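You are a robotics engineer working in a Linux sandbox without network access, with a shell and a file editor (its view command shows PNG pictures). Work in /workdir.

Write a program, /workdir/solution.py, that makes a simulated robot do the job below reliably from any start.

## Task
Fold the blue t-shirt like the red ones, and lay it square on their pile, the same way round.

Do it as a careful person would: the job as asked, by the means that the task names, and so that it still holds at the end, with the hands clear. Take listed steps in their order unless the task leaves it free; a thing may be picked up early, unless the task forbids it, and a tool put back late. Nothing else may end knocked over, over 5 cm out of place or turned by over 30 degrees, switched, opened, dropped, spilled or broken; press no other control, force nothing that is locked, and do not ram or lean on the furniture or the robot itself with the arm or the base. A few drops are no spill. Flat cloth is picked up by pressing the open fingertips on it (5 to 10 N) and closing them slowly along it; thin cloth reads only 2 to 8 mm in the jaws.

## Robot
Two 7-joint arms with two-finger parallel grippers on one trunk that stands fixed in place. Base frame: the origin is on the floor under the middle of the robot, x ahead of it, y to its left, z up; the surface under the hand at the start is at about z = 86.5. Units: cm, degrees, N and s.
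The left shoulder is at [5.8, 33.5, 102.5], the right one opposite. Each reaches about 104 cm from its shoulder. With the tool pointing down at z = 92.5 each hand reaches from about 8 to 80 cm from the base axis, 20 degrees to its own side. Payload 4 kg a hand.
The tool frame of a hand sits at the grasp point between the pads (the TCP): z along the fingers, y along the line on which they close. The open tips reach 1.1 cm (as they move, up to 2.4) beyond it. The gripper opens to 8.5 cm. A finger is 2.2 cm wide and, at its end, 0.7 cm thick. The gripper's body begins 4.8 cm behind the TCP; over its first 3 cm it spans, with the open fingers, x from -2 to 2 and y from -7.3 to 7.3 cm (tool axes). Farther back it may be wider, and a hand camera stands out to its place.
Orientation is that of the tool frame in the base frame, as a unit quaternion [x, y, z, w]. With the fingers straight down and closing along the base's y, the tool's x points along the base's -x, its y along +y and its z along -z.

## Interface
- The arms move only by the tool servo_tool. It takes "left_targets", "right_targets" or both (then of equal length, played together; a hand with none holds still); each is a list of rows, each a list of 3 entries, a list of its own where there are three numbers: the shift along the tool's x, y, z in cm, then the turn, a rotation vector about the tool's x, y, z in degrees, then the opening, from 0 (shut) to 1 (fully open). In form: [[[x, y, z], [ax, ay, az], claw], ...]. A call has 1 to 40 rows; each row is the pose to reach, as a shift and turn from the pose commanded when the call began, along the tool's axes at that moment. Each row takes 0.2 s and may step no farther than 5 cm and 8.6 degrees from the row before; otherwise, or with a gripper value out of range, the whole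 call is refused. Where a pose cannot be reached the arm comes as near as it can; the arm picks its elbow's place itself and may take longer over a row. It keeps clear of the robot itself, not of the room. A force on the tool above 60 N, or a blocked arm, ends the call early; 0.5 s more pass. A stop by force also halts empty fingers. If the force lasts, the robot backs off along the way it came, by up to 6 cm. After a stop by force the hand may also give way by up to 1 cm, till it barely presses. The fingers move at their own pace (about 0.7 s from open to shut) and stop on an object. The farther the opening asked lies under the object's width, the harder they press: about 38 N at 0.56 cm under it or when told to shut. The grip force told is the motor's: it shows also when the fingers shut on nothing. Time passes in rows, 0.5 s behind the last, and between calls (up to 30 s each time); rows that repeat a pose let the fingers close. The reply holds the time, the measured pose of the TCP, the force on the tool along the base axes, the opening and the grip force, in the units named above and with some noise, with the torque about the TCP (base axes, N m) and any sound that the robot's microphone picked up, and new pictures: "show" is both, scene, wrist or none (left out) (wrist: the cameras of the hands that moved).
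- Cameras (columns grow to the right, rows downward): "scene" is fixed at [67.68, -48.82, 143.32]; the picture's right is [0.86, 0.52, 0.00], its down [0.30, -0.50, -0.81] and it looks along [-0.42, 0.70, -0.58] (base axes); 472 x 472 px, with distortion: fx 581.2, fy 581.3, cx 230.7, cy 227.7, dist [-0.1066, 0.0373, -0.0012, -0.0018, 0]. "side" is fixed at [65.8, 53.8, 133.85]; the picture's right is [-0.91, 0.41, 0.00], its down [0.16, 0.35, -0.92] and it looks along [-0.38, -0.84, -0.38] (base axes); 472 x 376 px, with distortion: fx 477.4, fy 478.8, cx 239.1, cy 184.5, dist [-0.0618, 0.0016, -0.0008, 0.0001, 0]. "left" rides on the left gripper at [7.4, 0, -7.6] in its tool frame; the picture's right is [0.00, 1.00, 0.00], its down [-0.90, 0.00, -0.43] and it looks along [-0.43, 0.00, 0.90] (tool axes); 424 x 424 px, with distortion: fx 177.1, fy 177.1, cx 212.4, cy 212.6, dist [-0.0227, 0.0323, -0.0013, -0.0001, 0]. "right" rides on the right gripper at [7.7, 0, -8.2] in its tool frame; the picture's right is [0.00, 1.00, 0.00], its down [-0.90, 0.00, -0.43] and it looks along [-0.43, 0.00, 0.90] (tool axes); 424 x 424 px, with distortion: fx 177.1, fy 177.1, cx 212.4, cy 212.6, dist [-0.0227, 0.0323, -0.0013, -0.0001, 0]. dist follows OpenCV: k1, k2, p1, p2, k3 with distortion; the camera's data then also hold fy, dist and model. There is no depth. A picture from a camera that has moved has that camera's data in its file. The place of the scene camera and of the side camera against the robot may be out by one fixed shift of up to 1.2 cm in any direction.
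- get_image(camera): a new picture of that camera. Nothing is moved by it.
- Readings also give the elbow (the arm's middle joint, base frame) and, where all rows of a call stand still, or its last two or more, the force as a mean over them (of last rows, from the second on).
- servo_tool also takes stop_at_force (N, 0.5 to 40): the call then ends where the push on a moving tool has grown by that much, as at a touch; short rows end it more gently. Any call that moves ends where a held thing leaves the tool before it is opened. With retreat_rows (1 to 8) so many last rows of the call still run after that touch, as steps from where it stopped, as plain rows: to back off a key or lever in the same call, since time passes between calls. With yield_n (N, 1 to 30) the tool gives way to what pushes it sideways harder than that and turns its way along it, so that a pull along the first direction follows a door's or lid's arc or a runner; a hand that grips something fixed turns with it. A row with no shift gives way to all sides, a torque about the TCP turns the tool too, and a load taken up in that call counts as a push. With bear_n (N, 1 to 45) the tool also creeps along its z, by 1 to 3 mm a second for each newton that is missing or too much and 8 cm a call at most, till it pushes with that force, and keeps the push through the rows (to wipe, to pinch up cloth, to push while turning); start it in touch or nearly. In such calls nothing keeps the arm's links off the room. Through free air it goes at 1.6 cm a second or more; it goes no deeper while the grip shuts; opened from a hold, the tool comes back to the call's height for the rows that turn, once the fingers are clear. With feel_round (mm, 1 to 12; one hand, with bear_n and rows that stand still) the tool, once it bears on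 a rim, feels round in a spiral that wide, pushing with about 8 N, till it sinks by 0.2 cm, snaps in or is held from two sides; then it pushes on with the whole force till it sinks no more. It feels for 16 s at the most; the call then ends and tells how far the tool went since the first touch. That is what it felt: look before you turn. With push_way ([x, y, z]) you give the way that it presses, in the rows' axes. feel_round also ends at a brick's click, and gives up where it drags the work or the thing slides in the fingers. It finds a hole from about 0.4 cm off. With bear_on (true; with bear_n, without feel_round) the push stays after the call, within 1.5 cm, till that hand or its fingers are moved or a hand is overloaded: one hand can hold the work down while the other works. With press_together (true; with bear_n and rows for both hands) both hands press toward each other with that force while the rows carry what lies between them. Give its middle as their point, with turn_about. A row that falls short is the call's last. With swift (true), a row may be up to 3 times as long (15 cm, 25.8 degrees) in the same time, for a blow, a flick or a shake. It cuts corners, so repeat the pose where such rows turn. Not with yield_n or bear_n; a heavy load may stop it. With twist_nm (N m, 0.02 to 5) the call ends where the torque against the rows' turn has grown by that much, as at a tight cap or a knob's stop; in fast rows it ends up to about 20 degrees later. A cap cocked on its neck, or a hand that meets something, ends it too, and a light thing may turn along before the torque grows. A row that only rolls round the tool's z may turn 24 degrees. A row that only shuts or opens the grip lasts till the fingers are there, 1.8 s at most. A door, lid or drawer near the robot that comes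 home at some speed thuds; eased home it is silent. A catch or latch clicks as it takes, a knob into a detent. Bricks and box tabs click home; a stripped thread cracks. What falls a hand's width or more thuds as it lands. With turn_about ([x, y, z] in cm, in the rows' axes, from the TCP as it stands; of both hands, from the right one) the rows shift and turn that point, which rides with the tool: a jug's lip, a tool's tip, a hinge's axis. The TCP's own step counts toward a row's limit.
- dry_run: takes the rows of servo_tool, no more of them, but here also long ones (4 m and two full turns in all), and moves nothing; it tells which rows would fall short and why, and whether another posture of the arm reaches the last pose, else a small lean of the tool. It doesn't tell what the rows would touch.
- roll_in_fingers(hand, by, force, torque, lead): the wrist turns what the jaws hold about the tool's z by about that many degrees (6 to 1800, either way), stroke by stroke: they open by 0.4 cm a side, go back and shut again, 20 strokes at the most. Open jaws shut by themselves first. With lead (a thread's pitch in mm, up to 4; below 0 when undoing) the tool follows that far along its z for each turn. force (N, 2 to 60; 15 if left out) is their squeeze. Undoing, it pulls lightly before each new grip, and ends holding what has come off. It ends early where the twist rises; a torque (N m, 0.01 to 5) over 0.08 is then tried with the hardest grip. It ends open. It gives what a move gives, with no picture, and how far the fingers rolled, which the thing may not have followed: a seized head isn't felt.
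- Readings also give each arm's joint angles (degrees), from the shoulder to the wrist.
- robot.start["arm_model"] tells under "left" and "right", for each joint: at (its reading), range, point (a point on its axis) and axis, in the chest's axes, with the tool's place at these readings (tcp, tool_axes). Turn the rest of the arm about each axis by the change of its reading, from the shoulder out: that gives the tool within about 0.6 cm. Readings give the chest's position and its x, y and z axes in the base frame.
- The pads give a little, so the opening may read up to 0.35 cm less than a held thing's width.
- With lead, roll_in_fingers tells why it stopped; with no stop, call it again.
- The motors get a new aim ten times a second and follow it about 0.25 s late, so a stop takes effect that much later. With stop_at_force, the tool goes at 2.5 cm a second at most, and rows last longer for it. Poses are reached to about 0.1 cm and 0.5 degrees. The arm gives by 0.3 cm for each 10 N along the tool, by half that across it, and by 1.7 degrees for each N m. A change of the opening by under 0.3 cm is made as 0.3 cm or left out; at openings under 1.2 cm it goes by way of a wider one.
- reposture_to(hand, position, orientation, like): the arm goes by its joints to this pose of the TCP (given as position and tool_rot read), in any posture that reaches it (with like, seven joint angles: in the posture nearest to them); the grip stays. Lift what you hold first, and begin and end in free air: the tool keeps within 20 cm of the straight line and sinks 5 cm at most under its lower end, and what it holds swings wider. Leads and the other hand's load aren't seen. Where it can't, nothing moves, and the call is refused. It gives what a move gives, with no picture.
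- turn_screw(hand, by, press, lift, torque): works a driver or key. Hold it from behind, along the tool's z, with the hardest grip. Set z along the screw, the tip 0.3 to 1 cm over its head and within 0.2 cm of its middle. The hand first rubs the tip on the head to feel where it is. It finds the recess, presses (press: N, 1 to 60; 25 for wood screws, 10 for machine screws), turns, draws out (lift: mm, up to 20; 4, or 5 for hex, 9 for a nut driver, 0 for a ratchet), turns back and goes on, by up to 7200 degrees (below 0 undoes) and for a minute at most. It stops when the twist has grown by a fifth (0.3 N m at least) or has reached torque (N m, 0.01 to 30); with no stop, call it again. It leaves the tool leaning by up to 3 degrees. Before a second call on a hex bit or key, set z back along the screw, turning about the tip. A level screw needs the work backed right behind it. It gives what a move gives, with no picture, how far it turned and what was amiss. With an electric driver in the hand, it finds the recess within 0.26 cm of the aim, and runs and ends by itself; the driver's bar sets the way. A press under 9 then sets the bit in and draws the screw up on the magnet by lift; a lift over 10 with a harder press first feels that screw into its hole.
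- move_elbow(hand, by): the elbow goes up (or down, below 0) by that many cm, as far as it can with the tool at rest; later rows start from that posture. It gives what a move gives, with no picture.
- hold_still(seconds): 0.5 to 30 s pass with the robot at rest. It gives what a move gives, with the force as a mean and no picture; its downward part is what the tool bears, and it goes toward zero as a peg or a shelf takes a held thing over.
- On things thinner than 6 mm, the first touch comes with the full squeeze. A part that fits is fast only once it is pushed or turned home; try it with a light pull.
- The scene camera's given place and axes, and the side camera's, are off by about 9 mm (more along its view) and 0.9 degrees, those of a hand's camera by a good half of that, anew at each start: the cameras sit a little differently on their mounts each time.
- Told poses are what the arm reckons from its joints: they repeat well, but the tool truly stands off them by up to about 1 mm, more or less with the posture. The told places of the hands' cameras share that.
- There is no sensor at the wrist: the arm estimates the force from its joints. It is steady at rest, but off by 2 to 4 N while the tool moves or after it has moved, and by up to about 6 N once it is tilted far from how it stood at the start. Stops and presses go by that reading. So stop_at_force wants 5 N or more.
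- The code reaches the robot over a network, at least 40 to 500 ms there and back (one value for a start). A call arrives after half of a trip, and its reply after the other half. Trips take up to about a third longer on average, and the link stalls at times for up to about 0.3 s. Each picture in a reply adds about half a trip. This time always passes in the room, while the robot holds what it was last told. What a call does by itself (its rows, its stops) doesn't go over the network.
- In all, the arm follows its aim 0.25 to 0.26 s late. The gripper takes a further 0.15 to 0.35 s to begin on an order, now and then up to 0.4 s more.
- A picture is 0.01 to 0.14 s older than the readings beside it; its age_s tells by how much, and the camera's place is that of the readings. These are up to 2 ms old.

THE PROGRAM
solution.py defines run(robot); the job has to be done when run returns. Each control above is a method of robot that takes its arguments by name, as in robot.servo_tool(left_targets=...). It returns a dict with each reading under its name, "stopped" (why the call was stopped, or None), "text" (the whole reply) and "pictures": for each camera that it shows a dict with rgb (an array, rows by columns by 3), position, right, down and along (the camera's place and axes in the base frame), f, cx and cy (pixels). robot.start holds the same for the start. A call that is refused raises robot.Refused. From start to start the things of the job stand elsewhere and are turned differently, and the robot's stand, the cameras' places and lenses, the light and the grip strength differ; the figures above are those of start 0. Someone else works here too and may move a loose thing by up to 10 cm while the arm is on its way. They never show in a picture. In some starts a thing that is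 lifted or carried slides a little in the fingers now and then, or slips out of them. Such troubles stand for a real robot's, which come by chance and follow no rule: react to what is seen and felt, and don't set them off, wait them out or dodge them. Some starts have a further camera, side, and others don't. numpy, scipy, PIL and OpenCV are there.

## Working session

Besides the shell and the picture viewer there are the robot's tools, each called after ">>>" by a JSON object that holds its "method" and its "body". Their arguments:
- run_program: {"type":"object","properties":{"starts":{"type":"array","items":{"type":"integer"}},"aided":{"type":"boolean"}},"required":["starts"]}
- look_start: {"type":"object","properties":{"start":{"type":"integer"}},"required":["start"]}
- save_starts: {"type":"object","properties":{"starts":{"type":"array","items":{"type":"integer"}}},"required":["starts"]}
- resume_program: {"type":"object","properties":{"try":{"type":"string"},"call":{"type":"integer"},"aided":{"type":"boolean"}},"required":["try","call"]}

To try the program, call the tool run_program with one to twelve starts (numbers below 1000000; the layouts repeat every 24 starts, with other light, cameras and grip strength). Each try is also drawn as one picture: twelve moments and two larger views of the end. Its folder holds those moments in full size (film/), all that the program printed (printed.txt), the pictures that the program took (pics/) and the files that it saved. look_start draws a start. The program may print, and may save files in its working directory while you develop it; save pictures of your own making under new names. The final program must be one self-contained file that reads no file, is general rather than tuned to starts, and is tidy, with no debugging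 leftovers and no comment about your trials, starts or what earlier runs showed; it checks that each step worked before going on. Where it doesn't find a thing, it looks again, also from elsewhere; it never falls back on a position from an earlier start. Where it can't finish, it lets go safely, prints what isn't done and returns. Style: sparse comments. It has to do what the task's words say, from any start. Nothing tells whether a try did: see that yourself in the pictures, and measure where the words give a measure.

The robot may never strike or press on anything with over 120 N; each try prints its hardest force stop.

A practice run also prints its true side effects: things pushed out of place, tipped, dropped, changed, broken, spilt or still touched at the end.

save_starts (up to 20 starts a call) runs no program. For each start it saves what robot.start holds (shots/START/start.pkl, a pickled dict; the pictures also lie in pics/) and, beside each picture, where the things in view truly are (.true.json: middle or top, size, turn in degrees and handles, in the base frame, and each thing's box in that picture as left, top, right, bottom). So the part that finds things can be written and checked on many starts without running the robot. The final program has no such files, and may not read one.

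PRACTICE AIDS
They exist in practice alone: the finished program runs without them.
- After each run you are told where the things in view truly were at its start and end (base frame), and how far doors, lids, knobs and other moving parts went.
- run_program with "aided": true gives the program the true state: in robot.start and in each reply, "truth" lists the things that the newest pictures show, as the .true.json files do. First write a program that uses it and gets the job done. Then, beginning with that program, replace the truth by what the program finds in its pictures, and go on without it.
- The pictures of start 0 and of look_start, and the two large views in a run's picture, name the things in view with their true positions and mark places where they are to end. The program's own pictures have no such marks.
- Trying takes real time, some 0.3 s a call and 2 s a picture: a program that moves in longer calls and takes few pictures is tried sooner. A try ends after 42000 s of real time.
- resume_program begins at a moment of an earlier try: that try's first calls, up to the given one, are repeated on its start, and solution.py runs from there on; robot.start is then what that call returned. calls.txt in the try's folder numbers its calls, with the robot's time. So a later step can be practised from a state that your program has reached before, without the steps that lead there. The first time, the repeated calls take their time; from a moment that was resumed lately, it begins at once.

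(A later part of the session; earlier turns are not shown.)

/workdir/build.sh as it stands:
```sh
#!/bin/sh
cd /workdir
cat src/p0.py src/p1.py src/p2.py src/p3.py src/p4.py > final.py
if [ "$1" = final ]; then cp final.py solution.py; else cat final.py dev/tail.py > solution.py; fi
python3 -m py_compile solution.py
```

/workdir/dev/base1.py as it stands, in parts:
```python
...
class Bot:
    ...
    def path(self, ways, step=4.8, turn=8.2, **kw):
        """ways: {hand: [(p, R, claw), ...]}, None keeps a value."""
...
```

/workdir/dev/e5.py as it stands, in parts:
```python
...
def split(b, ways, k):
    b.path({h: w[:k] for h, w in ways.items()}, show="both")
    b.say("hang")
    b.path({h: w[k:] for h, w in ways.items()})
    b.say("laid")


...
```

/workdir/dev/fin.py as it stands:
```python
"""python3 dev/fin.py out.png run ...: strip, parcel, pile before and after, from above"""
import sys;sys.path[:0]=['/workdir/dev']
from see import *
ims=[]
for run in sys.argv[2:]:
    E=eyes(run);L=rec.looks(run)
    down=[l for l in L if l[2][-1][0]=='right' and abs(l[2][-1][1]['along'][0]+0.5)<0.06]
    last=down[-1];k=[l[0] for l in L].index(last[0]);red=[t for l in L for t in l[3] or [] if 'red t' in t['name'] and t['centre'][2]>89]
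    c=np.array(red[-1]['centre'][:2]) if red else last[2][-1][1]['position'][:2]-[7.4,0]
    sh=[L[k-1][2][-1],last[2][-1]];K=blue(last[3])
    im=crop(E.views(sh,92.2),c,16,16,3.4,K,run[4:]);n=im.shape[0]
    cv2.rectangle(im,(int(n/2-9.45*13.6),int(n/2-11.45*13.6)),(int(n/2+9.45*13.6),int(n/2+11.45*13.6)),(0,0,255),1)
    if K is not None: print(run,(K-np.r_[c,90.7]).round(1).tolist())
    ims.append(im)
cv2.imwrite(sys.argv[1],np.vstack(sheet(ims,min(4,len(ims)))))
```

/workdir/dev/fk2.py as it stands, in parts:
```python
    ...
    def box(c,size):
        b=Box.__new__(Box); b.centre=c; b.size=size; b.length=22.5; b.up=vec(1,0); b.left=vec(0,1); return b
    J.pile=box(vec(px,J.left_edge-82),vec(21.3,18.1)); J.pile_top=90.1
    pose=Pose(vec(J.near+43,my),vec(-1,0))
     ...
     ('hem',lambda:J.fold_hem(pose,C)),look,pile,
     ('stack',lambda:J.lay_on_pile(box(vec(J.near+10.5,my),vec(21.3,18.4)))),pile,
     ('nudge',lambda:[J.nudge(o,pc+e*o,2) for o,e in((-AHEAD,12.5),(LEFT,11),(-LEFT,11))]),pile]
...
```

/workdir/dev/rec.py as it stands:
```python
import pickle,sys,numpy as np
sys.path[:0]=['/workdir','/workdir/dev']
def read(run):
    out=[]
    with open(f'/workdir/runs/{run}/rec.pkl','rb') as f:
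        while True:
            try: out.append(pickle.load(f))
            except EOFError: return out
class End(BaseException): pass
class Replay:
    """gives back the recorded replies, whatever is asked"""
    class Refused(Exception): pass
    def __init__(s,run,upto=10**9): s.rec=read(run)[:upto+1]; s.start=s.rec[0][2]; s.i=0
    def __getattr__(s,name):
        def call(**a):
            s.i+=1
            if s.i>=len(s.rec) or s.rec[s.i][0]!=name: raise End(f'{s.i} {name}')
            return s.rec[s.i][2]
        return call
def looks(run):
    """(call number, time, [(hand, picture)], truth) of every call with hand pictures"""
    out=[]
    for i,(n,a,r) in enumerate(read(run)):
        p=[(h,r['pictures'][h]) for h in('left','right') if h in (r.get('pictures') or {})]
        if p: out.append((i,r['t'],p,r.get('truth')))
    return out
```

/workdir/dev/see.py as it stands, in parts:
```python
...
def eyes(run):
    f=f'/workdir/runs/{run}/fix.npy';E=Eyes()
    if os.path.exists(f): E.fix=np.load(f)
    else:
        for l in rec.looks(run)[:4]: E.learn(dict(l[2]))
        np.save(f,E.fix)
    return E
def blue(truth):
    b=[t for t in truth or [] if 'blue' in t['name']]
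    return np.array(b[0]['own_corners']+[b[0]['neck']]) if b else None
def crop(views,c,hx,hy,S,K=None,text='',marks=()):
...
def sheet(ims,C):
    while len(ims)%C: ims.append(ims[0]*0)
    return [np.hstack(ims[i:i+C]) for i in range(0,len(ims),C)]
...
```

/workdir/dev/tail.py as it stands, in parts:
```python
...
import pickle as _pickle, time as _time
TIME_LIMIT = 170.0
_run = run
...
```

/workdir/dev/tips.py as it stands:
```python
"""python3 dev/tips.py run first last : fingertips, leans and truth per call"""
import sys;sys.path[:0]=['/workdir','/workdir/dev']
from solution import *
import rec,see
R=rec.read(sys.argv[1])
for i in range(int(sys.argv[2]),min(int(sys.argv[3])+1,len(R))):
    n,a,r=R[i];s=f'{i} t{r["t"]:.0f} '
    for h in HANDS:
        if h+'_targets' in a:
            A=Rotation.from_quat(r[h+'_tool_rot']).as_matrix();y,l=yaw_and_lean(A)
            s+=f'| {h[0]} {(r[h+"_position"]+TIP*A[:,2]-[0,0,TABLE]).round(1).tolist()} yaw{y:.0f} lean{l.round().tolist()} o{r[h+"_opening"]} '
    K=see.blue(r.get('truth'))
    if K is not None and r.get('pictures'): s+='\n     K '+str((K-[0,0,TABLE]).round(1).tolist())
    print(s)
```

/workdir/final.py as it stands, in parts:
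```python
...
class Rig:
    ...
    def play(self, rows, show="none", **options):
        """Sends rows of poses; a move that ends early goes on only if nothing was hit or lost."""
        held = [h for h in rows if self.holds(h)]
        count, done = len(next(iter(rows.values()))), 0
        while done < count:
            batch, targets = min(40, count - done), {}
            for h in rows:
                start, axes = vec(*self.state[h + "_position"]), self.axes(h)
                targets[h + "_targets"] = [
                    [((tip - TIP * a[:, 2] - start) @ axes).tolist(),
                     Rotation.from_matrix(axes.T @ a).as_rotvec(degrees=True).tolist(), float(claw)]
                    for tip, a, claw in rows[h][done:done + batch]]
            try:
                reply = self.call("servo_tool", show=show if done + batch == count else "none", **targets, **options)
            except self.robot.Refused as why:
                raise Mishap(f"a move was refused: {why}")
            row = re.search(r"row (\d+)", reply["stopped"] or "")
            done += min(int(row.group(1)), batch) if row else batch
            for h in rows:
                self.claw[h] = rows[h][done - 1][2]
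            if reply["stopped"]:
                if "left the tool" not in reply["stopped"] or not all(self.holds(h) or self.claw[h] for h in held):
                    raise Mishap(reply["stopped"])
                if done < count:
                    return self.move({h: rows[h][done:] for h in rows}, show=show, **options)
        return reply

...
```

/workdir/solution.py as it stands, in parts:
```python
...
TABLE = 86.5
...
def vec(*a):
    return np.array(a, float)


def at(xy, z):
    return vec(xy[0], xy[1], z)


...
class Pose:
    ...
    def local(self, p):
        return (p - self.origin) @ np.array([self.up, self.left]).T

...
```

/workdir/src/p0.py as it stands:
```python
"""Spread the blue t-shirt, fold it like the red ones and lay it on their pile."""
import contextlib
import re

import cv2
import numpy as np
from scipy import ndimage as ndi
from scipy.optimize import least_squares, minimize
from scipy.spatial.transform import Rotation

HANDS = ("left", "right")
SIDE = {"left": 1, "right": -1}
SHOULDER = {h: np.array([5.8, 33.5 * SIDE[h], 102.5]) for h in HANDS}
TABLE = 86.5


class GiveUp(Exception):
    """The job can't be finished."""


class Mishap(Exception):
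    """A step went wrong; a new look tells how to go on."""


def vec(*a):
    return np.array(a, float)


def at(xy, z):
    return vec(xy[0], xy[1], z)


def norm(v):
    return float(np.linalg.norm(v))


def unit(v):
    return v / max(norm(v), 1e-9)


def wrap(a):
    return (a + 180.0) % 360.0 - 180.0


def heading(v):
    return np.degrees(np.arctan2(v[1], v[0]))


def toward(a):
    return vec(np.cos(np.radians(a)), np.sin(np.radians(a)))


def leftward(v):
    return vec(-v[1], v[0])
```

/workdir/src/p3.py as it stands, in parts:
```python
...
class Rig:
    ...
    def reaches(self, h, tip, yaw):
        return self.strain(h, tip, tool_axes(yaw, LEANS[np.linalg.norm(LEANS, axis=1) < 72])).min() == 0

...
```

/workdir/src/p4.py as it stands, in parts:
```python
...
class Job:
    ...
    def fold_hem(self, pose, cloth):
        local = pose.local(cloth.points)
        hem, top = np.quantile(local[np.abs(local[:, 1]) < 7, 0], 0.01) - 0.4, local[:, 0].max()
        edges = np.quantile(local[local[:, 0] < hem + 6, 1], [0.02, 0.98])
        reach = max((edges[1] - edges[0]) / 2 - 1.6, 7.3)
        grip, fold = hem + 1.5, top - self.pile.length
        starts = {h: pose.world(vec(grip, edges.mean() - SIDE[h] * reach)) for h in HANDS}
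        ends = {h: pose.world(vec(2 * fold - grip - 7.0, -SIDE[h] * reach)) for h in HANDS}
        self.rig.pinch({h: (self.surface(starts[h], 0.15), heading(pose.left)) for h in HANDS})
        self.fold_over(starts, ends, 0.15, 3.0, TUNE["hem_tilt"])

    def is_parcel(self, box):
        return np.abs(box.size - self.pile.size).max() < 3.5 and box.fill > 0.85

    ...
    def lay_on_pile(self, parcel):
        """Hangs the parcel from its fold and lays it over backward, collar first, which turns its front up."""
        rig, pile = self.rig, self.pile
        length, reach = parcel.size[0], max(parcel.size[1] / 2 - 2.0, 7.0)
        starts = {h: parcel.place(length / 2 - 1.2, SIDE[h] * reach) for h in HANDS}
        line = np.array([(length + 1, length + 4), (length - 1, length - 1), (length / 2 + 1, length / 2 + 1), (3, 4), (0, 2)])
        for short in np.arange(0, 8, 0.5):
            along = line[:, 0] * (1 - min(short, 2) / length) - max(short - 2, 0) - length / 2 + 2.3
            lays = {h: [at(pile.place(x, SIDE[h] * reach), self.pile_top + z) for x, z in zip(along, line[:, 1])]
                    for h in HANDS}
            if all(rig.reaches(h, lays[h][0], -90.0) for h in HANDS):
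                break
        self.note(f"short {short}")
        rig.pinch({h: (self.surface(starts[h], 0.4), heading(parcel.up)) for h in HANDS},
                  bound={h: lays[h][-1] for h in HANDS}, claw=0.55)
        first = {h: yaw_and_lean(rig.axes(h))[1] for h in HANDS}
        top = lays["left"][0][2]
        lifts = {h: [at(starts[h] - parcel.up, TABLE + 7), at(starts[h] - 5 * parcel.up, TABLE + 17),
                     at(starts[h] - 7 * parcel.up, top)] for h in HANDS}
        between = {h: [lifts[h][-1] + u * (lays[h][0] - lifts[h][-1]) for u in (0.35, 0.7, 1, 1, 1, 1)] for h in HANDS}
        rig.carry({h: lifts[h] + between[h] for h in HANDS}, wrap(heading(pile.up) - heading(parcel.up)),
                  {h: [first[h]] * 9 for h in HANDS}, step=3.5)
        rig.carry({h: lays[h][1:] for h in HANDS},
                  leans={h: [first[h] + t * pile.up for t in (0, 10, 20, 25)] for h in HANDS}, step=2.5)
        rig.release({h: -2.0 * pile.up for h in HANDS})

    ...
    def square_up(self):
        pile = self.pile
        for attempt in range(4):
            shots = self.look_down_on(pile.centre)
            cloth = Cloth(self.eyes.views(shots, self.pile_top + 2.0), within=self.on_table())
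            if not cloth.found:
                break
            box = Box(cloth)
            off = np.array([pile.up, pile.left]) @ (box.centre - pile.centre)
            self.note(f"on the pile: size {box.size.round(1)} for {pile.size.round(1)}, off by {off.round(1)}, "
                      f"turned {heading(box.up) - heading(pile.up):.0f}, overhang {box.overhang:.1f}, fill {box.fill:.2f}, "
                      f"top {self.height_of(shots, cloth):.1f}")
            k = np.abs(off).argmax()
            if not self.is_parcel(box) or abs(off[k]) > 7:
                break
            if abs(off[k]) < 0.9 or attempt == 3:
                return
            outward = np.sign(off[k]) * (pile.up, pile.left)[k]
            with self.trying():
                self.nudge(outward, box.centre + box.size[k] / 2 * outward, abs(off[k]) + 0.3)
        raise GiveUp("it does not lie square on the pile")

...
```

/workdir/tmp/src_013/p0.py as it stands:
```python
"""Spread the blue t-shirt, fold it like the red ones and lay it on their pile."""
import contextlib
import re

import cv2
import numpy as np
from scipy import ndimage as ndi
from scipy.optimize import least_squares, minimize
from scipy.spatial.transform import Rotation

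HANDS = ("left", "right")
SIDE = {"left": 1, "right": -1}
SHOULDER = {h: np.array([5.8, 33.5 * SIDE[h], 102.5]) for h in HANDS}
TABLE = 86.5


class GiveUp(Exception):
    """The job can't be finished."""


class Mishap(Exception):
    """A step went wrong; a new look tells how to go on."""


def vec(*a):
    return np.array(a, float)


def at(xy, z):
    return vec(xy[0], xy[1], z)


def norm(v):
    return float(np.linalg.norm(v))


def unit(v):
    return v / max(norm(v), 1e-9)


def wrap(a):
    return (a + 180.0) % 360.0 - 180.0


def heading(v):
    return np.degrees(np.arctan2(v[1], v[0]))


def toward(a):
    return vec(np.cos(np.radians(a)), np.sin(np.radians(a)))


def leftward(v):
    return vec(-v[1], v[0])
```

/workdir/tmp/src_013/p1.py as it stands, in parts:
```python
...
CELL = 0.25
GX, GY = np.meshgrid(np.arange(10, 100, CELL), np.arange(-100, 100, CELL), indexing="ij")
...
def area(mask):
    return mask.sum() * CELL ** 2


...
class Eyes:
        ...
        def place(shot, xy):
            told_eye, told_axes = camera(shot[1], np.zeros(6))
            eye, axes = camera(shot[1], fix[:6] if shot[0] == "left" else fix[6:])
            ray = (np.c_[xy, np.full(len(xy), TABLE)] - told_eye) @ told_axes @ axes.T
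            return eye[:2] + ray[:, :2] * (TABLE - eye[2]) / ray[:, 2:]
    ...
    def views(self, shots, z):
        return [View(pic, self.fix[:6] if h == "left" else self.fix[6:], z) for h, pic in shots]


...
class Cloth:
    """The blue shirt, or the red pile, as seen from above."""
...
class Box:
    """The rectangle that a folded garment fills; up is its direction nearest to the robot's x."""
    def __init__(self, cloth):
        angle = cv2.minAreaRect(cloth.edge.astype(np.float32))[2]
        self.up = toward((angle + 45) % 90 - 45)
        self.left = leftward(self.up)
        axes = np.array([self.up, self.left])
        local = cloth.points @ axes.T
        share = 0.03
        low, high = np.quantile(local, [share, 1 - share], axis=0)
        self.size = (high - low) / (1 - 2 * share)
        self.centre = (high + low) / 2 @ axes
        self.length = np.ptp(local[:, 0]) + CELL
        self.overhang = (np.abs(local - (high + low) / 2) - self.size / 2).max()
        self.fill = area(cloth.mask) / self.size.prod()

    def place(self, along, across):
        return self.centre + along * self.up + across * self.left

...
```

View /workdir/tmp/a.png

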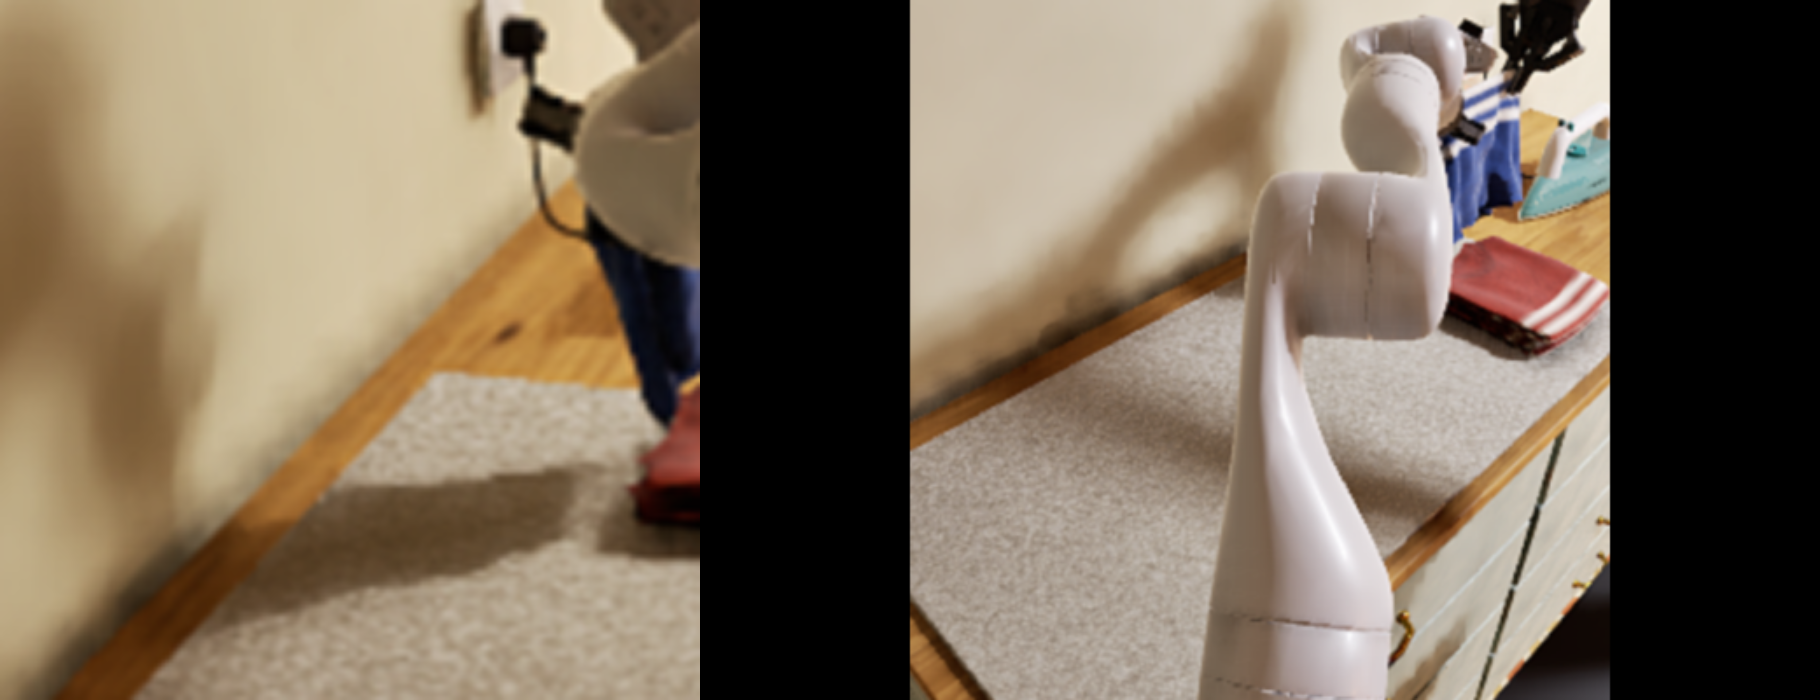

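```bash
cd /workdir && python3 - <<'E'
import re
p=open('src/p1.py').read()
def rep(a,b):
    global p
    assert a in p,a
    p=p.replace(a,b)
a=p.index("        share = 0.03");b=p.index("    def place(self")
p=p[:a]+'''        ends, sides = np.quantile(local[:, 0], [0.001, 0.999]), np.quantile(local[:, 1], [0.03, 0.97])
        self.size = vec(np.ptp(ends) + CELL, np.ptp(sides) / 0.94)
        self.centre = vec(ends.mean(), sides.mean()) @ axes
        self.overhang = np.abs(local[:, 1] - sides.mean()).max() - self.size[1] / 2
        self.fill = area(cloth.mask) / self.size.prod()

'''+p[b:]
open('src/p1.py','w').write(p)
p=open('src/p4.py').read()
rep("top - self.pile.length","top - self.pile.size[0]")
rep("< 3.5 and box.fill > 0.85","< 3.5 and box.fill > 0.78")
rep("parcel.place(length / 2 - 1.2,","parcel.place(length / 2 - 1.6,")
rep("line = np.array([(length + 1, length + 4), (length - 1, length - 1), (length / 2 + 1, length / 2 + 1), (3, 4), (0, 2)])",
    "line = np.array([(length - 1, length + 0.5), (length - 3, length - 4), (length / 2, length / 2 - 0.5), (3, 4), (0, 2)])")
rep("np.arange(0, 8, 0.5)","np.arange(0, 10, 0.5)")
rep("(1 - min(short, 2) / length) - max(short - 2, 0) - length / 2 + 2.3","(1 - min(short, 2.5) / length) - max(short - 2.5, 0) - length / 2 + 3.3")
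rep("abs(off[k]) < 0.9 or","abs(off[k]) < 1.1 or")
rep("abs(off[k]) > 7:","abs(off[k]) > 8:")
rep('''at(starts[h] - 5 * parcel.up, TABLE + 17),
                     at(starts[h] - 7 * parcel.up, top)]''','''at(starts[h] - 7 * parcel.up, TABLE + 17),
                     at(starts[h] - 11 * parcel.up, top)]''')
open('src/p4.py','w').write(p)
p=open('src/p3.py').read()
rep("axis=1) < 72]","axis=1) < 78]")
open('src/p3.py','w').write(p)
f=open('dev/fk2.py').read()
f=f.replace("vec(21.3,18.4)","vec(22.7,18.4)").replace("vec(21.3,18.1)","vec(22.7,18.1)").replace("J.near+10.5,my","J.near+12.5,my")
open('dev/fk2.py','w').write(f)
E
./build.sh && FROM=stack python3 dev/fk2.py 0 9 2 6 1 22 15 2>&1; cat > tmp/e3.py <<'E'
import sys;sys.path[:0]=['/workdir','/workdir/dev']
from solution import *
import rec,see
for run,ids in (('011_start27',(49,)),('014_start72',(49,)),('014_start25',(49,)),('014_start26',(50,))):
    E=see.eyes(run);L={l[0]:l for l in rec.looks(run)}
    for i in ids:
        b=Box(Cloth(E.views(L[i][2],88.5)));print(run,b.size.round(1),round(b.fill,2),round(b.overhang,1))
for run,ids,dye,z in (('011_start27',(46,48),'red',89.7),('011_start27',(55,56),'blue',92.2),('014_start26',(51,52),'red',89.7),('014_start26',(58,59),'blue',92.2)):
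    E=see.eyes(run);L={l[0]:l for l in rec.looks(run)}
    b=Box(Cloth(E.views([L[i][2][-1] for i in ids],z),dye,(GX>25)&(GY<-35)));print(run,dye,b.centre.round(1),b.size.round(1),round(b.fill,2),round(b.overhang,1))
E
python3 tmp/e3.py
```

```text
== 0 (35, 23, 60.5)
home[R R] look stack[short 9.5] pile nudge[err1.1 q3=65 R] pile  t 62.1
== 9 (35, 23, 50.6)
home[R R] look stack[short 3.0] pile nudge[R] pile  t 62.3
== 2 (40, 28, 54.9)
home[R R] look stack[short 0.5] pile nudge[R] pile  t 61.9
== 6 (25, 23, 40.2)
home[R R] look stack[gap12 short 0.0] pile[gap13] nudge[R] pile  t 62.3
== 1 (25, 73, 39.5)
home[R R] look stack[short 0.0 R] pile[q1=106 q3=92] nudge[R] pile  t 64.7
== 22 (40, 68, 54.5)
home[R R] look stack[short 0.0] pile[q3=75] nudge[R R] pile  t 64.9
== 15 (25, 43, 39.4)
home[R R] look stack[short 0.0] pile nudge[R] pile  t 63.3
011_start27 [20.9 18.5] 0.93 0.7
014_start72 [19.1 16.8] 0.9 0.7
014_start25 [19.  17.5] 0.93 0.7
014_start26 [19.6 17.1] 0.89 0.8
011_start27 red [ 45.1 -53.9] [22.5 17.8] 0.96 0.5
011_start27 blue [ 44.  -53.8] [22.3 19.1] 0.87 0.7
014_start26 red [ 54.4 -53.8] [22.5 18.1] 0.93 0.2
014_start26 blue [ 52.5 -52.8] [19.2 17.6] 0.85 1.2
```

```bash
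cd /workdir && sed -i 's/TIME_LIMIT = 170.0/TIME_LIMIT = 165.0/' dev/tail.py && ./build.sh && FROM=hems python3 dev/fk2.py 9 2>&1
```

```text
== 9 (35, 23, 50.6)
home[R R] look <r[20, 38]><r[20, -27]>hems look <r[0, 35]><r[0, -35]>sleeves look <l[50, -1]> <r[23, 0]>hem look pile stack[short 3.0 R R] pile nudge[R] pile  t 142.2
```

>>> {"method": "run_program", "body": {"starts": [72,30,26,25], "aided": true}}

```text
start 72: the program ran to its end; ended at 272 s after 73 calls; force stops 0; side effects: none; picture: runs/015_start72/film.png
truly, at the start (base frame, cm): small blue t-shirt middle [54.0, -6.5, 90.0], its own corners (two of the hem, then the upper outer ends) [[58.6, -6.8, 86.8], [54.7, -5.4, 86.6], [50.9, 1.5, 86.6], [54.0, -16.9, 86.6]], the middle of its top edge [48.5, -6.9, 87.1], 21% lying open; top left linen drawer middle [51.8, -12.5, 69.2], slid to 0.0 (shut 0.0, open 32.8)
truly, at the end (base frame, cm): small blue t-shirt middle [54.5, -58.4, 91.1], its own corners (two of the hem, then the upper outer ends) [[60.4, -49.6, 91.7], [59.7, -69.2, 91.5], [57.5, -56.1, 91.5], [56.2, -61.2, 91.9]], the middle of its top edge [66.2, -57.8, 90.9], 29% lying open; folded red t-shirt middle [62.2, -58.8, 89.6], turned -87.0 degrees
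truly, parts that move: top left linen drawer slides from 0 (shut) to 328 (open) mm: 0 at the start, 0 to 0 on the way, 0 at the end
{'tilt': 35.0, 'lift': 1.8, 'hem_tilt': 30.0}
  31.3 s  mat 34.9 to 80.7, left 23.0; pile [ 60.4 -58.7] size [22.5 18. ] top 90.0 at 2.9
  36.5 s  area 259, hem error 424, top error 692, face down, collar at -0 degrees
  36.5 s  hanging it from a corner
  58.1 s  area 526, hem error 260, top error 631, face down, collar at 34 degrees
  58.1 s  laying it out by its ends
  77.5 s  area 1123, hem error 42, top error 288, face down, collar at 176 degrees
  77.5 s  laying it out by its hem
  98.2 s  area 1328, hem error 41, top error 85, face down, collar at -173 degrees
  98.2 s  laying it out by its shoulders
 120.5 s  area 1388, hem error 25, top error 51, face down, collar at -175 degrees
 120.5 s  from [ -0.1 -20.2] to [42.4 24.3]
 152.8 s  from [ -1.2 -19.9] to [41.6 22.1]
 181.2 s  from [-1.  -8.7] to [41.3  9.9]
 198.3 s  from [19.3 -8.9] to [41.1 10.2]
 198.3 s  parcel [21.5 17.6] at 0, overhang 1.0
 204.1 s  short 9.5
 238.5 s  on the pile: size [19.4 19.6] for [22.6 18. ], off by [-4.   0.6], turned 13, overhang 1.7, fill 0.80, top 92.8
 252.1 s  on the pile: size [19.8 19.6] for [22.6 18. ], off by [-2.2  0.5], turned 11, overhang 1.7, fill 0.80, top 92.9
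 261.9 s  on the pile: size [19.7 19.6] for [22.6 18. ], off by [-2.2  0.5], turned 12, overhang 1.7, fill 0.82, top 92.9
 271.5 s  on the pile: size [20.3 19.2] for [22.6 18. ], off by [-3.   0.1], turned 4, overhang 1.7, fill 0.81, top 93.1

start 30: the program ran to its end; ended at 178 s after 50 calls; force stops 0; side effects: none; picture: runs/015_start30/film.png
truly, at the start (base frame, cm): small blue t-shirt middle [42.4, -5.9, 90.0], its own corners (two of the hem, then the upper outer ends) [[46.8, -7.2, 86.8], [43.3, -5.0, 86.6], [41.0, 2.5, 86.6], [40.2, -16.1, 86.6]], the middle of its top edge [36.9, -5.1, 87.1], 21% lying open; top left linen drawer middle [41.8, -12.5, 69.2], slid to 0.0 (shut 0.0, open 32.8)
truly, at the end (base frame, cm): small blue t-shirt middle [48.3, -12.0, 87.4], its own corners (two of the hem, then the upper outer ends) [[67.2, -8.9, 87.6], [68.8, -13.5, 89.0], [41.5, -14.9, 91.9], [42.6, -13.6, 87.4]], the middle of its top edge [28.3, -13.2, 86.7], 53% lying open; top left linen drawer middle [41.8, -12.5, 69.2], slid to 0.0 (shut 0.0, open 32.8)
truly, parts that move: top left linen drawer slides from 0 (shut) to 328 (open) mm: 0 at the start, 0 to 0 on the way, 0 at the end
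{'tilt': 45.0, 'lift': 2.8, 'hem_tilt': 30.0}
  29.9 s  mat 25.0 to 70.9, left 22.9; pile [ 40.2 -58.1] size [22.8 18.4] top 89.9 at 0.0
  34.8 s  area 265, hem error 441, top error 688, face down, collar at 27 degrees
  34.8 s  hanging it from a corner
  59.9 s  area 560, hem error 257, top error 576, face down, collar at 139 degrees
  59.9 s  laying it out by its ends
  80.2 s  area 1077, hem error 26, top error 338, face down, collar at 179 degrees
  80.2 s  laying it out by its hem
 102.2 s  area 1341, hem error 20, top error 62, face down, collar at -177 degrees
 102.2 s  from [ -0.1 -19.1] to [42.5 19.7]
 137.7 s  from [ -0.7 -18.9] to [41.6 18.6]
 173.7 s  from [ 6.5 -9.9] to [41.5 10.1]
 173.7 s  the folds did not come out
Not done: the blue t-shirt is not folded on the pile; time ran out.

start 26: the program ran to its end; ended at 179 s after 43 calls; force stops 0; side effects: none; picture: runs/015_start26/film.png
truly, at the start (base frame, cm): small blue t-shirt middle [59.3, 6.6, 90.0], its own corners (two of the hem, then the upper outer ends) [[63.9, 7.3, 86.8], [59.8, 7.8, 86.6], [54.4, 13.6, 86.6], [61.8, -3.6, 86.6]], the middle of its top edge [54.1, 4.9, 87.1], 21% lying open
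truly, at the end (base frame, cm): small blue t-shirt middle [52.2, -3.6, 87.0], its own corners (two of the hem, then the upper outer ends) [[72.4, -18.6, 86.7], [70.3, 12.4, 87.7], [44.2, 18.1, 86.6], [44.2, -28.0, 87.1]], the middle of its top edge [53.5, -4.1, 87.1], 70% lying open; folded red t-shirt middle [54.5, -54.0, 89.6], turned -89.0 degrees; folded red t-shirt middle [55.5, -53.6, 87.5], turned -91.0 degrees; top left linen drawer middle [56.8, -7.5, 69.2], slid to 0.0 (shut 0.0, open 32.8)
truly, parts that move: top left linen drawer slides from 0 (shut) to 328 (open) mm: 0 at the start, 0 to 0 on the way, 0 at the end; upper left linen drawer slides from 0 (shut) to 328 (open) mm: 0 at the start, 0 to 0 on the way, 0 at the end
{'tilt': 45.0, 'lift': 2.8, 'hem_tilt': 45.0}
  31.3 s  mat 39.9 to 85.7, left 27.7; pile [ 54.4 -53.9] size [22.5 17.8] top 90.1 at 0.0
  35.6 s  area 248, hem error 455, top error 685, face down, collar at 37 degrees
  35.6 s  hanging it from a corner
  56.9 s  area 517, hem error 274, top error 607, face down, collar at 39 degrees
  56.9 s  laying it out by its ends
  76.0 s  area 722, hem error 227, top error 466, face down, collar at 119 degrees
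  76.0 s  hanging it from a corner
  97.0 s  area 593, hem error 228, top error 564, face down, collar at 129 degrees
  97.0 s  laying it out by its ends
 115.5 s  area 1001, hem error 104, top error 315, face down, collar at 104 degrees
 115.5 s  laying it out by its sleeves
 137.3 s  area 973, hem error 65, top error 480, face down, collar at -175 degrees
 137.3 s  laying it out by its sleeves
 158.5 s  area 1019, hem error 88, top error 493, face up, collar at -178 degrees
 158.5 s  laying it out by its sleeves
Not done: the blue t-shirt is not folded on the pile; the blue t-shirt would not lie open.

start 25: the program ran to its end; ended at 238 s after 62 calls; force stops 0; side effects: none; picture: runs/015_start25/film.png
truly, at the start (base frame, cm): small blue t-shirt middle [47.8, 44.2, 90.0], its own corners (two of the hem, then the upper outer ends) [[52.4, 44.3, 86.8], [48.4, 45.3, 86.6], [43.9, 51.8, 86.6], [48.8, 33.7, 86.6]], the middle of its top edge [42.3, 43.2, 87.1], 21% lying open; folded red t-shirt middle [39.5, -9.0, 89.6], turned -89.0 degrees; folded red t-shirt middle [40.5, -8.5, 87.5], turned -91.0 degrees
truly, at the end (base frame, cm): small blue t-shirt middle [39.1, -8.8, 92.0], its own corners (two of the hem, then the upper outer ends) [[44.9, -4.9, 91.0], [46.5, -17.8, 91.9], [43.3, -13.8, 92.4], [41.6, -6.9, 91.9]], the middle of its top edge [51.6, -8.2, 89.6], 30% lying open; folded red t-shirt middle [39.5, -9.0, 89.6], turned -89.0 degrees; folded red t-shirt middle [40.5, -8.5, 87.5], turned -91.0 degrees
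truly, parts that move: iron heat dial turns from 0 (shut) to 270 (open) degrees: 0 at the start, 0 to 0 on the way, 0 at the end
{'tilt': 35.0, 'lift': 1.8, 'hem_tilt': 30.0}
  34.1 s  mat 25.0 to 70.9, left 72.7; pile [39.5 -9. ] size [22.8 18.1] top 89.9 at 0.0
  38.5 s  area 292, hem error 415, top error 688, face down, collar at 45 degrees
  38.5 s  hanging it from a corner
  62.9 s  area 490, hem error 310, top error 624, face down, collar at 148 degrees
  62.9 s  laying it out by its ends
  83.6 s  area 1047, hem error 56, top error 328, face down, collar at 178 degrees
  83.6 s  laying it out by its hem
 105.8 s  area 1253, hem error 41, top error 134, face down, collar at -174 degrees
 105.8 s  laying it out by its shoulders
 129.5 s  area 1358, hem error 29, top error 51, face down, collar at -178 degrees
 129.5 s  from [ -0.5 -21. ] to [42.8 19.2]
 156.8 s  from [ -1.  -19.6] to [42.  17.7]
 183.1 s  from [-1.  -9.3] to [41.8  9.9]
 203.2 s  from [19.6 -9.2] to [41.5 10. ]
 203.2 s  parcel [21.9 17.9] at 3, overhang 0.7
 208.4 s  short 0.0
 237.6 s  on the pile: size [23.  19.1] for [22.5 17.8], off by [1.  0.1], turned 0, overhang 0.7, fill 0.90, top 92.7
```

```bash
cd /workdir && C=8 S=1.0 python3 dev/see.py tmp/a.png 015_start72:50:200 015_start25:50:204 015_start30:50 015_start26:50 && python3 dev/fin.py tmp/b.png 015_start25 015_start72
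```

```text
015_start25 [[5.4, 4.1, 0.3], [7.0, -8.8, 1.2], [3.8, -4.8, 1.7], [2.1, 2.1, 1.2], [12.1, 0.8, -1.1]]Traceback (most recent call last):
  File "/workdir/dev/fin.py", line 8, in <module>
    last=down[-1];k=[l[0] for l in L].index(last[0]);red=[t for l in L for t in l[3] or [] if 'red t' in t['name'] and t['centre'][2]>89]
         ~~~~^^^^
IndexError: list index out of range
```

View /workdir/tmp/a.png

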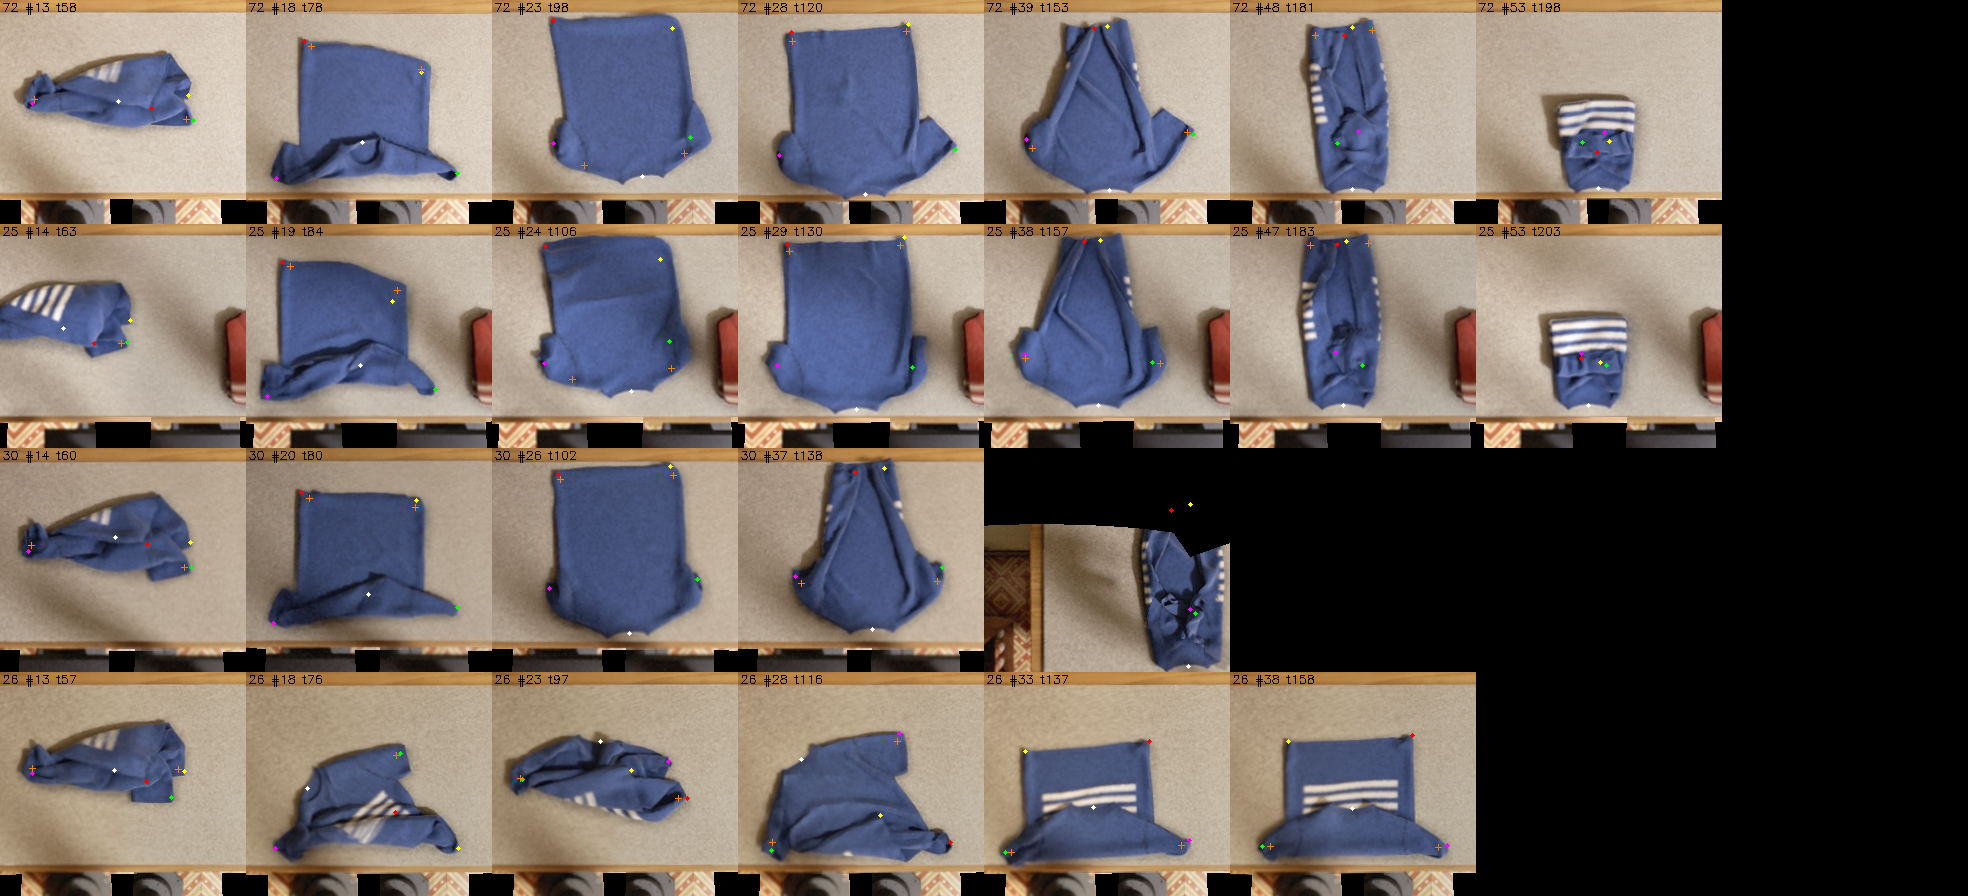

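View /workdir/tmp/b.png

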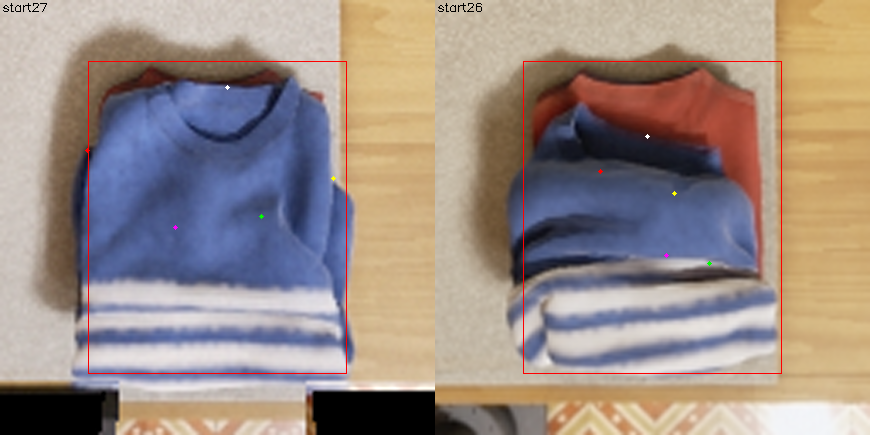

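```bash
cd /workdir && cat > dev/fin.py <<'E'
"""python3 dev/fin.py out.png run ...: the last two looks at the pile, from above, and raw"""
import sys;sys.path[:0]=['/workdir/dev']
from see import *
ims=[]
for arg in sys.argv[2:]:
    run,*r=arg.split(':');E=eyes(run);L=[l for l in rec.looks(run) if not r or l[0]<=int(r[0])]
    last=L[-1];red=[t for l in L for t in l[3] or [] if 'red t' in t['name'] and t['centre'][2]>89]
    c=np.array(red[-1]['centre'][:2]) if red else last[2][-1][1]['position'][:2]-[7.4,0]
    sh=[L[-2][2][-1],last[2][-1]];K=blue(last[3])
    im=crop(E.views(sh,92.2),c,17,15,3,K,arg[4:]);n,m=im.shape[:2]
    cv2.rectangle(im,(int(m/2-9.45*12),int(n/2-11.45*12)),(int(m/2+9.45*12),int(n/2+11.45*12)),(0,0,255),1)
    b=[t for t in last[3] or [] if 'blue' in t['name']]
    if b: print(arg,'K',(K-np.r_[c,90.7]).round(1).tolist(),'corners',(np.array(b[0]['corners'])[:,:2]-c).round(1).tolist(),'top',round(b[0]['top_z']-90.7,1),'mean',round(b[0]['centre'][2]-90.7,1),b[0]['lies_open'])
    raw=cv2.resize(sh[0][1]['rgb'][20:260,92:332,::-1],(m,m),interpolation=cv2.INTER_CUBIC)
    ims.append(np.vstack([im,raw]))
cv2.imwrite(sys.argv[1],np.vstack(sheet(ims,min(5,len(ims)))))
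E
python3 dev/fin.py tmp/b.png 015_start25 015_start72:62 015_start72:66 015_start72; sed -n '38,51p' runs/015_start30/log.txt | sed 's/real [0-9]*//; s/servo_tool//; s/ F\[[^]]*\]//g' | cut -c1-330; python3 dev/tips.py 015_start72 54 73 | cut -c1-180
```

```text
015_start25 K [[5.4, 4.1, 0.3], [7.0, -8.8, 1.2], [3.8, -4.8, 1.7], [2.1, 2.1, 1.2], [12.1, 0.8, -1.1]] corners [[-9.7, 9.6], [-9.7, -9.1], [12.4, -5.9], [11.4, 8.8]] top 3.7 mean 1.3 0.3
015_start72:62 K [[-2.2, 9.2, 0.9], [-2.6, -10.4, 0.9], [-4.8, 2.6, 0.8], [-6.2, -2.5, 1.1], [3.7, 1.1, 0.2]] corners [[-17.5, 8.7], [-15.9, -9.3], [4.6, -7.2], [3.8, 9.2]] top 3.7 mean 0.3 0.29
015_start72:66 K [[-1.8, 9.2, 0.9], [-2.6, -10.4, 0.9], [-4.7, 2.7, 0.8], [-6.1, -2.4, 1.2], [4.0, 1.0, 0.2]] corners [[-17.4, 8.8], [-15.8, -9.0], [4.9, -7.1], [4.1, 9.1]] top 3.6 mean 0.3 0.29
015_start72 K [[-1.8, 9.2, 1.0], [-2.5, -10.4, 0.8], [-4.7, 2.7, 0.8], [-6.0, -2.4, 1.2], [4.0, 1.0, 0.2]] corners [[-17.4, 8.8], [-15.7, -9.1], [4.9, -7.1], [4.1, 9.1]] top 3.6 mean 0.4 0.29
37  t 137.7   | l [31.3, 3.91, 125.85] o8.51 q[39, 7, -25, 62, 17, 104, -58] | r [31.49, -24.1, 125.98] o8.51 q[32, -13, 4, 80, 8, 100, -26] 
38 reposture_to t 142.7   | l [31.26, 3.92, 125.87] o8.51 q[95, 6, 43, 64, 8, 102, -50] | r [31.48, -24.11, 125.97] o8.51 q[32, -13, 4, 80, 8, 100, -26] 
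39  t 146.7   | l [38.96, 34.84, 118.82] o8.51 q[102, -9, 94, 79, 9, 100, -6] | r [39.64, 4.74, 91.35] o3.87 q[45, 34, -6, 86, 4, 61, -48] 
40  t 150.2   | l [38.95, 34.84, 118.82] o8.51 q[102, -9, 94, 79, 9, 100, -6] | r [39.94, 4.83, 89.27] o0.4 q[44, 35, -6, 87, 4, 58, -48] 
41  t 153.4   | l [38.94, 34.85, 118.82] o8.51 q[102, -9, 94, 79, 9, 100, -6] | r [40.69, -12.64, 90.73] o0.35 q[-31, 35, -39, 120, -40, 39, 34] 
42  t 155.7   | l [38.95, 34.87, 118.81] o8.51 q[102, -9, 94, 79, 9, 100, -6] | r [40.84, -14.86, 101.84] o2.97 q[-36, 20, -39, 111, -38, 61, 23] 
43 reposture_to t 161.4   | l [38.97, 34.83, 118.77] o8.51 q[-8, 3, -5, 77, 0, 100, 3] | r [40.83, -14.81, 101.81] o2.97 q[-36, 20, -39, 111, -38, 61, 24] 
44  t 163.8   | l [38.99, 21.76, 118.9] o8.51 q[6, 6, -15, 74, 2, 100, -21] | r [40.37, -29.43, 91.53] o3.87 q[-16, 17, -27, 115, 10, 50, -15] 
45  t 166.8   | l [38.98, 21.78, 118.91] o8.51 q[6, 6, -15, 74, 2, 100, -21] | r [40.29, -29.32, 89.19] o0.53 q[-17, 20, -28, 118, 13, 45, -18] 
46  t 169.5   | l [38.98, 21.76, 118.9] o8.51 q[6, 6, -15, 74, 2, 100, -21] | r [39.32, -12.55, 90.76] o0.44 q[41, 46, -20, 86, 37, 93, -71] 
47  t 172.0   | l [38.99, 21.77, 118.9] o8.51 q[6, 6, -15, 74, 2, 100, -21] | r [39.21, -10.46, 98.36] o2.97 q[42, 42, -22, 78, 36, 104, -66] SHORT ; short by 3.5 cm and 0.0 degrees) right joints allow a turn about the tool's z of: [140.0, -250.0] chest position: [0.01, 0.01, 102.49] chest axes: [[1.0, 0.0, 0.0], [0.0, 1.0, 0.0]
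48  t 173.7   | l [38.89, 21.46, 119.04] o8.51 q[6, 6, -15, 74, 2, 100, -21] | r [38.07, -12.43, 102.3] o8.51 q[39, 32, -23, 83, 33, 101, -64] SHORT t the tool's z of: [200.0, -150.0] right joints allow a turn about the tool's z of: [120.0, -260.0] chest position: [0.01, 0.01, 102.49] chest axes: [[1.0, 0.0, 0.0], [0.0, 1.0, 0.0
49  t 176.3   | l [38.88, 21.47, 119.04] o3.85 q[6, 6, -15, 74, 2, 100, -22] | r [38.07, -12.42, 102.29] o3.81 q[39, 32, -23, 83, 33, 101, -64] 
50  t 177.9   | l [38.88, 21.47, 119.04] o3.85 q[6, 6, -15, 74, 2, 100, -22] | r [38.07, -12.42, 102.28] o3.81 q[39, 32, -23, 83, 33, 101, -64] 
54 t202 | l [39.0, 20.0, 30.1] yaw0 lean[-0.0, 0.0] o8.53 | r [50.2, -58.7, 24.3] yaw-0 lean[5.0, -0.0] o8.53 
     K [[45.1, -9.5, 4.4], [48.0, -12.6, 3.7], [47.7, -5.8, 1.2], [50.3, -11.2, 1.3], [36.1, -9.7, 0.2]]
55 t204 | l [39.0, 20.0, 30.0] yaw-0 lean[-0.0, -0.0] o8.53 | r [60.4, -58.6, 24.0] yaw0 lean[2.0, -2.0] o8.53 
     K [[45.1, -9.5, 4.4], [48.0, -12.6, 3.7], [47.7, -5.8, 1.2], [50.3, -11.2, 1.3], [36.1, -9.7, 0.2]]
56 t209 
57 t212 | l [55.8, -3.0, 3.6] yaw-87 lean[3.0, -42.0] o4.72 | r [55.8, -17.0, 3.0] yaw-87 lean[-0.0, -0.0] o4.72 
58 t216 | l [55.7, -3.1, 1.6] yaw-86 lean[3.0, -43.0] o0.72 | r [55.8, -17.0, 0.8] yaw-87 lean[0.0, 0.0] o0.72 
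59 t223 | l [64.1, -51.7, 24.7] yaw-85 lean[37.0, -75.0] o0.68 | r [64.3, -65.5, 25.3] yaw-85 lean[17.0, -0.0] o0.68 
60 t227 | l [46.0, -52.0, 5.3] yaw-84 lean[28.0, -42.0] o0.68 | r [46.3, -65.9, 5.4] yaw-86 lean[25.0, 1.0] o0.68 
61 t232 | l [43.8, -52.1, 17.4] yaw-85 lean[30.0, -43.0] o3.82 | r [44.2, -66.0, 17.3] yaw-86 lean[25.0, 1.0] o3.89 
62 t237 | l [38.9, 19.9, 30.1] yaw0 lean[-0.0, -0.0] o3.82 | r [50.4, -58.5, 24.0] yaw0 lean[5.0, -0.0] o8.5 
     K [[58.3, -49.5, 5.1], [57.9, -69.1, 5.1], [55.7, -56.1, 5.0], [54.3, -61.2, 5.3], [64.2, -57.6, 4.4]]
63 t238 | l [39.0, 20.0, 30.1] yaw0 lean[-0.0, -0.0] o3.82 | r [60.4, -58.6, 24.0] yaw0 lean[2.0, -2.0] o8.5 
     K [[58.3, -49.5, 5.1], [57.9, -69.1, 5.1], [55.7, -56.1, 5.0], [54.3, -61.2, 5.3], [64.2, -57.6, 4.4]]
64 t243 
65 t248 | r [43.5, -58.5, 13.6] yaw1 lean[0.0, -0.0] o8.5 
66 t250 | l [39.0, 20.0, 30.0] yaw0 lean[0.0, -0.0] o3.82 | r [50.6, -58.6, 24.0] yaw-0 lean[5.0, 0.0] o8.5 
     K [[60.4, -49.6, 5.1], [59.6, -69.2, 5.1], [57.5, -56.1, 5.0], [56.1, -61.2, 5.4], [66.2, -57.8, 4.4]]
67 t252 | l [39.0, 20.0, 30.0] yaw0 lean[0.0, 0.0] o3.82 | r [60.4, -58.6, 24.0] yaw0 lean[3.0, -2.0] o8.5 
     K [[60.4, -49.6, 5.1], [59.6, -69.2, 5.1], [57.5, -56.1, 5.0], [56.1, -61.2, 5.4], [66.2, -57.8, 4.4]]
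68 t258 | r [45.0, -58.5, 13.6] yaw1 lean[-0.0, -0.0] o8.5 
69 t260 | l [39.0, 20.1, 30.0] yaw-0 lean[-0.0, -0.0] o3.82 | r [50.5, -58.6, 24.0] yaw-0 lean[5.0, -0.0] o8.5 
     K [[60.4, -49.6, 5.1], [59.6, -69.2, 5.1], [57.5, -56.1, 5.0], [56.1, -61.2, 5.4], [66.2, -57.8, 4.4]]
70 t262 | l [39.0, 19.9, 30.0] yaw-0 lean[-0.0, -0.0] o3.82 | r [60.5, -58.6, 23.9] yaw-0 lean[2.0, -2.0] o8.5 
     K [[60.4, -49.6, 5.1], [59.6, -69.2, 5.1], [57.5, -56.1, 5.0], [56.1, -61.2, 5.4], [66.2, -57.8, 4.4]]
71 t268 | r [45.2, -58.5, 13.6] yaw1 lean[0.0, 0.0] o8.5 
72 t270 | l [39.0, 20.0, 30.0] yaw0 lean[0.0, -0.0] o3.82 | r [50.6, -58.6, 24.0] yaw0 lean[5.0, 0.0] o8.5 
     K [[60.4, -49.6, 5.2], [59.7, -69.2, 5.0], [57.5, -56.1, 5.0], [56.2, -61.2, 5.4], [66.2, -57.8, 4.4]]
73 t272 | l [39.0, 20.1, 30.0] yaw0 lean[-0.0, 0.0] o3.82 | r [60.4, -58.7, 24.0] yaw-0 lean[2.0, -2.0] o8.5 
     K [[60.4, -49.6, 5.2], [59.7, -69.2, 5.0], [57.5, -56.1, 5.0], [56.2, -61.2, 5.4], [66.2, -57.8, 4.4]]
```

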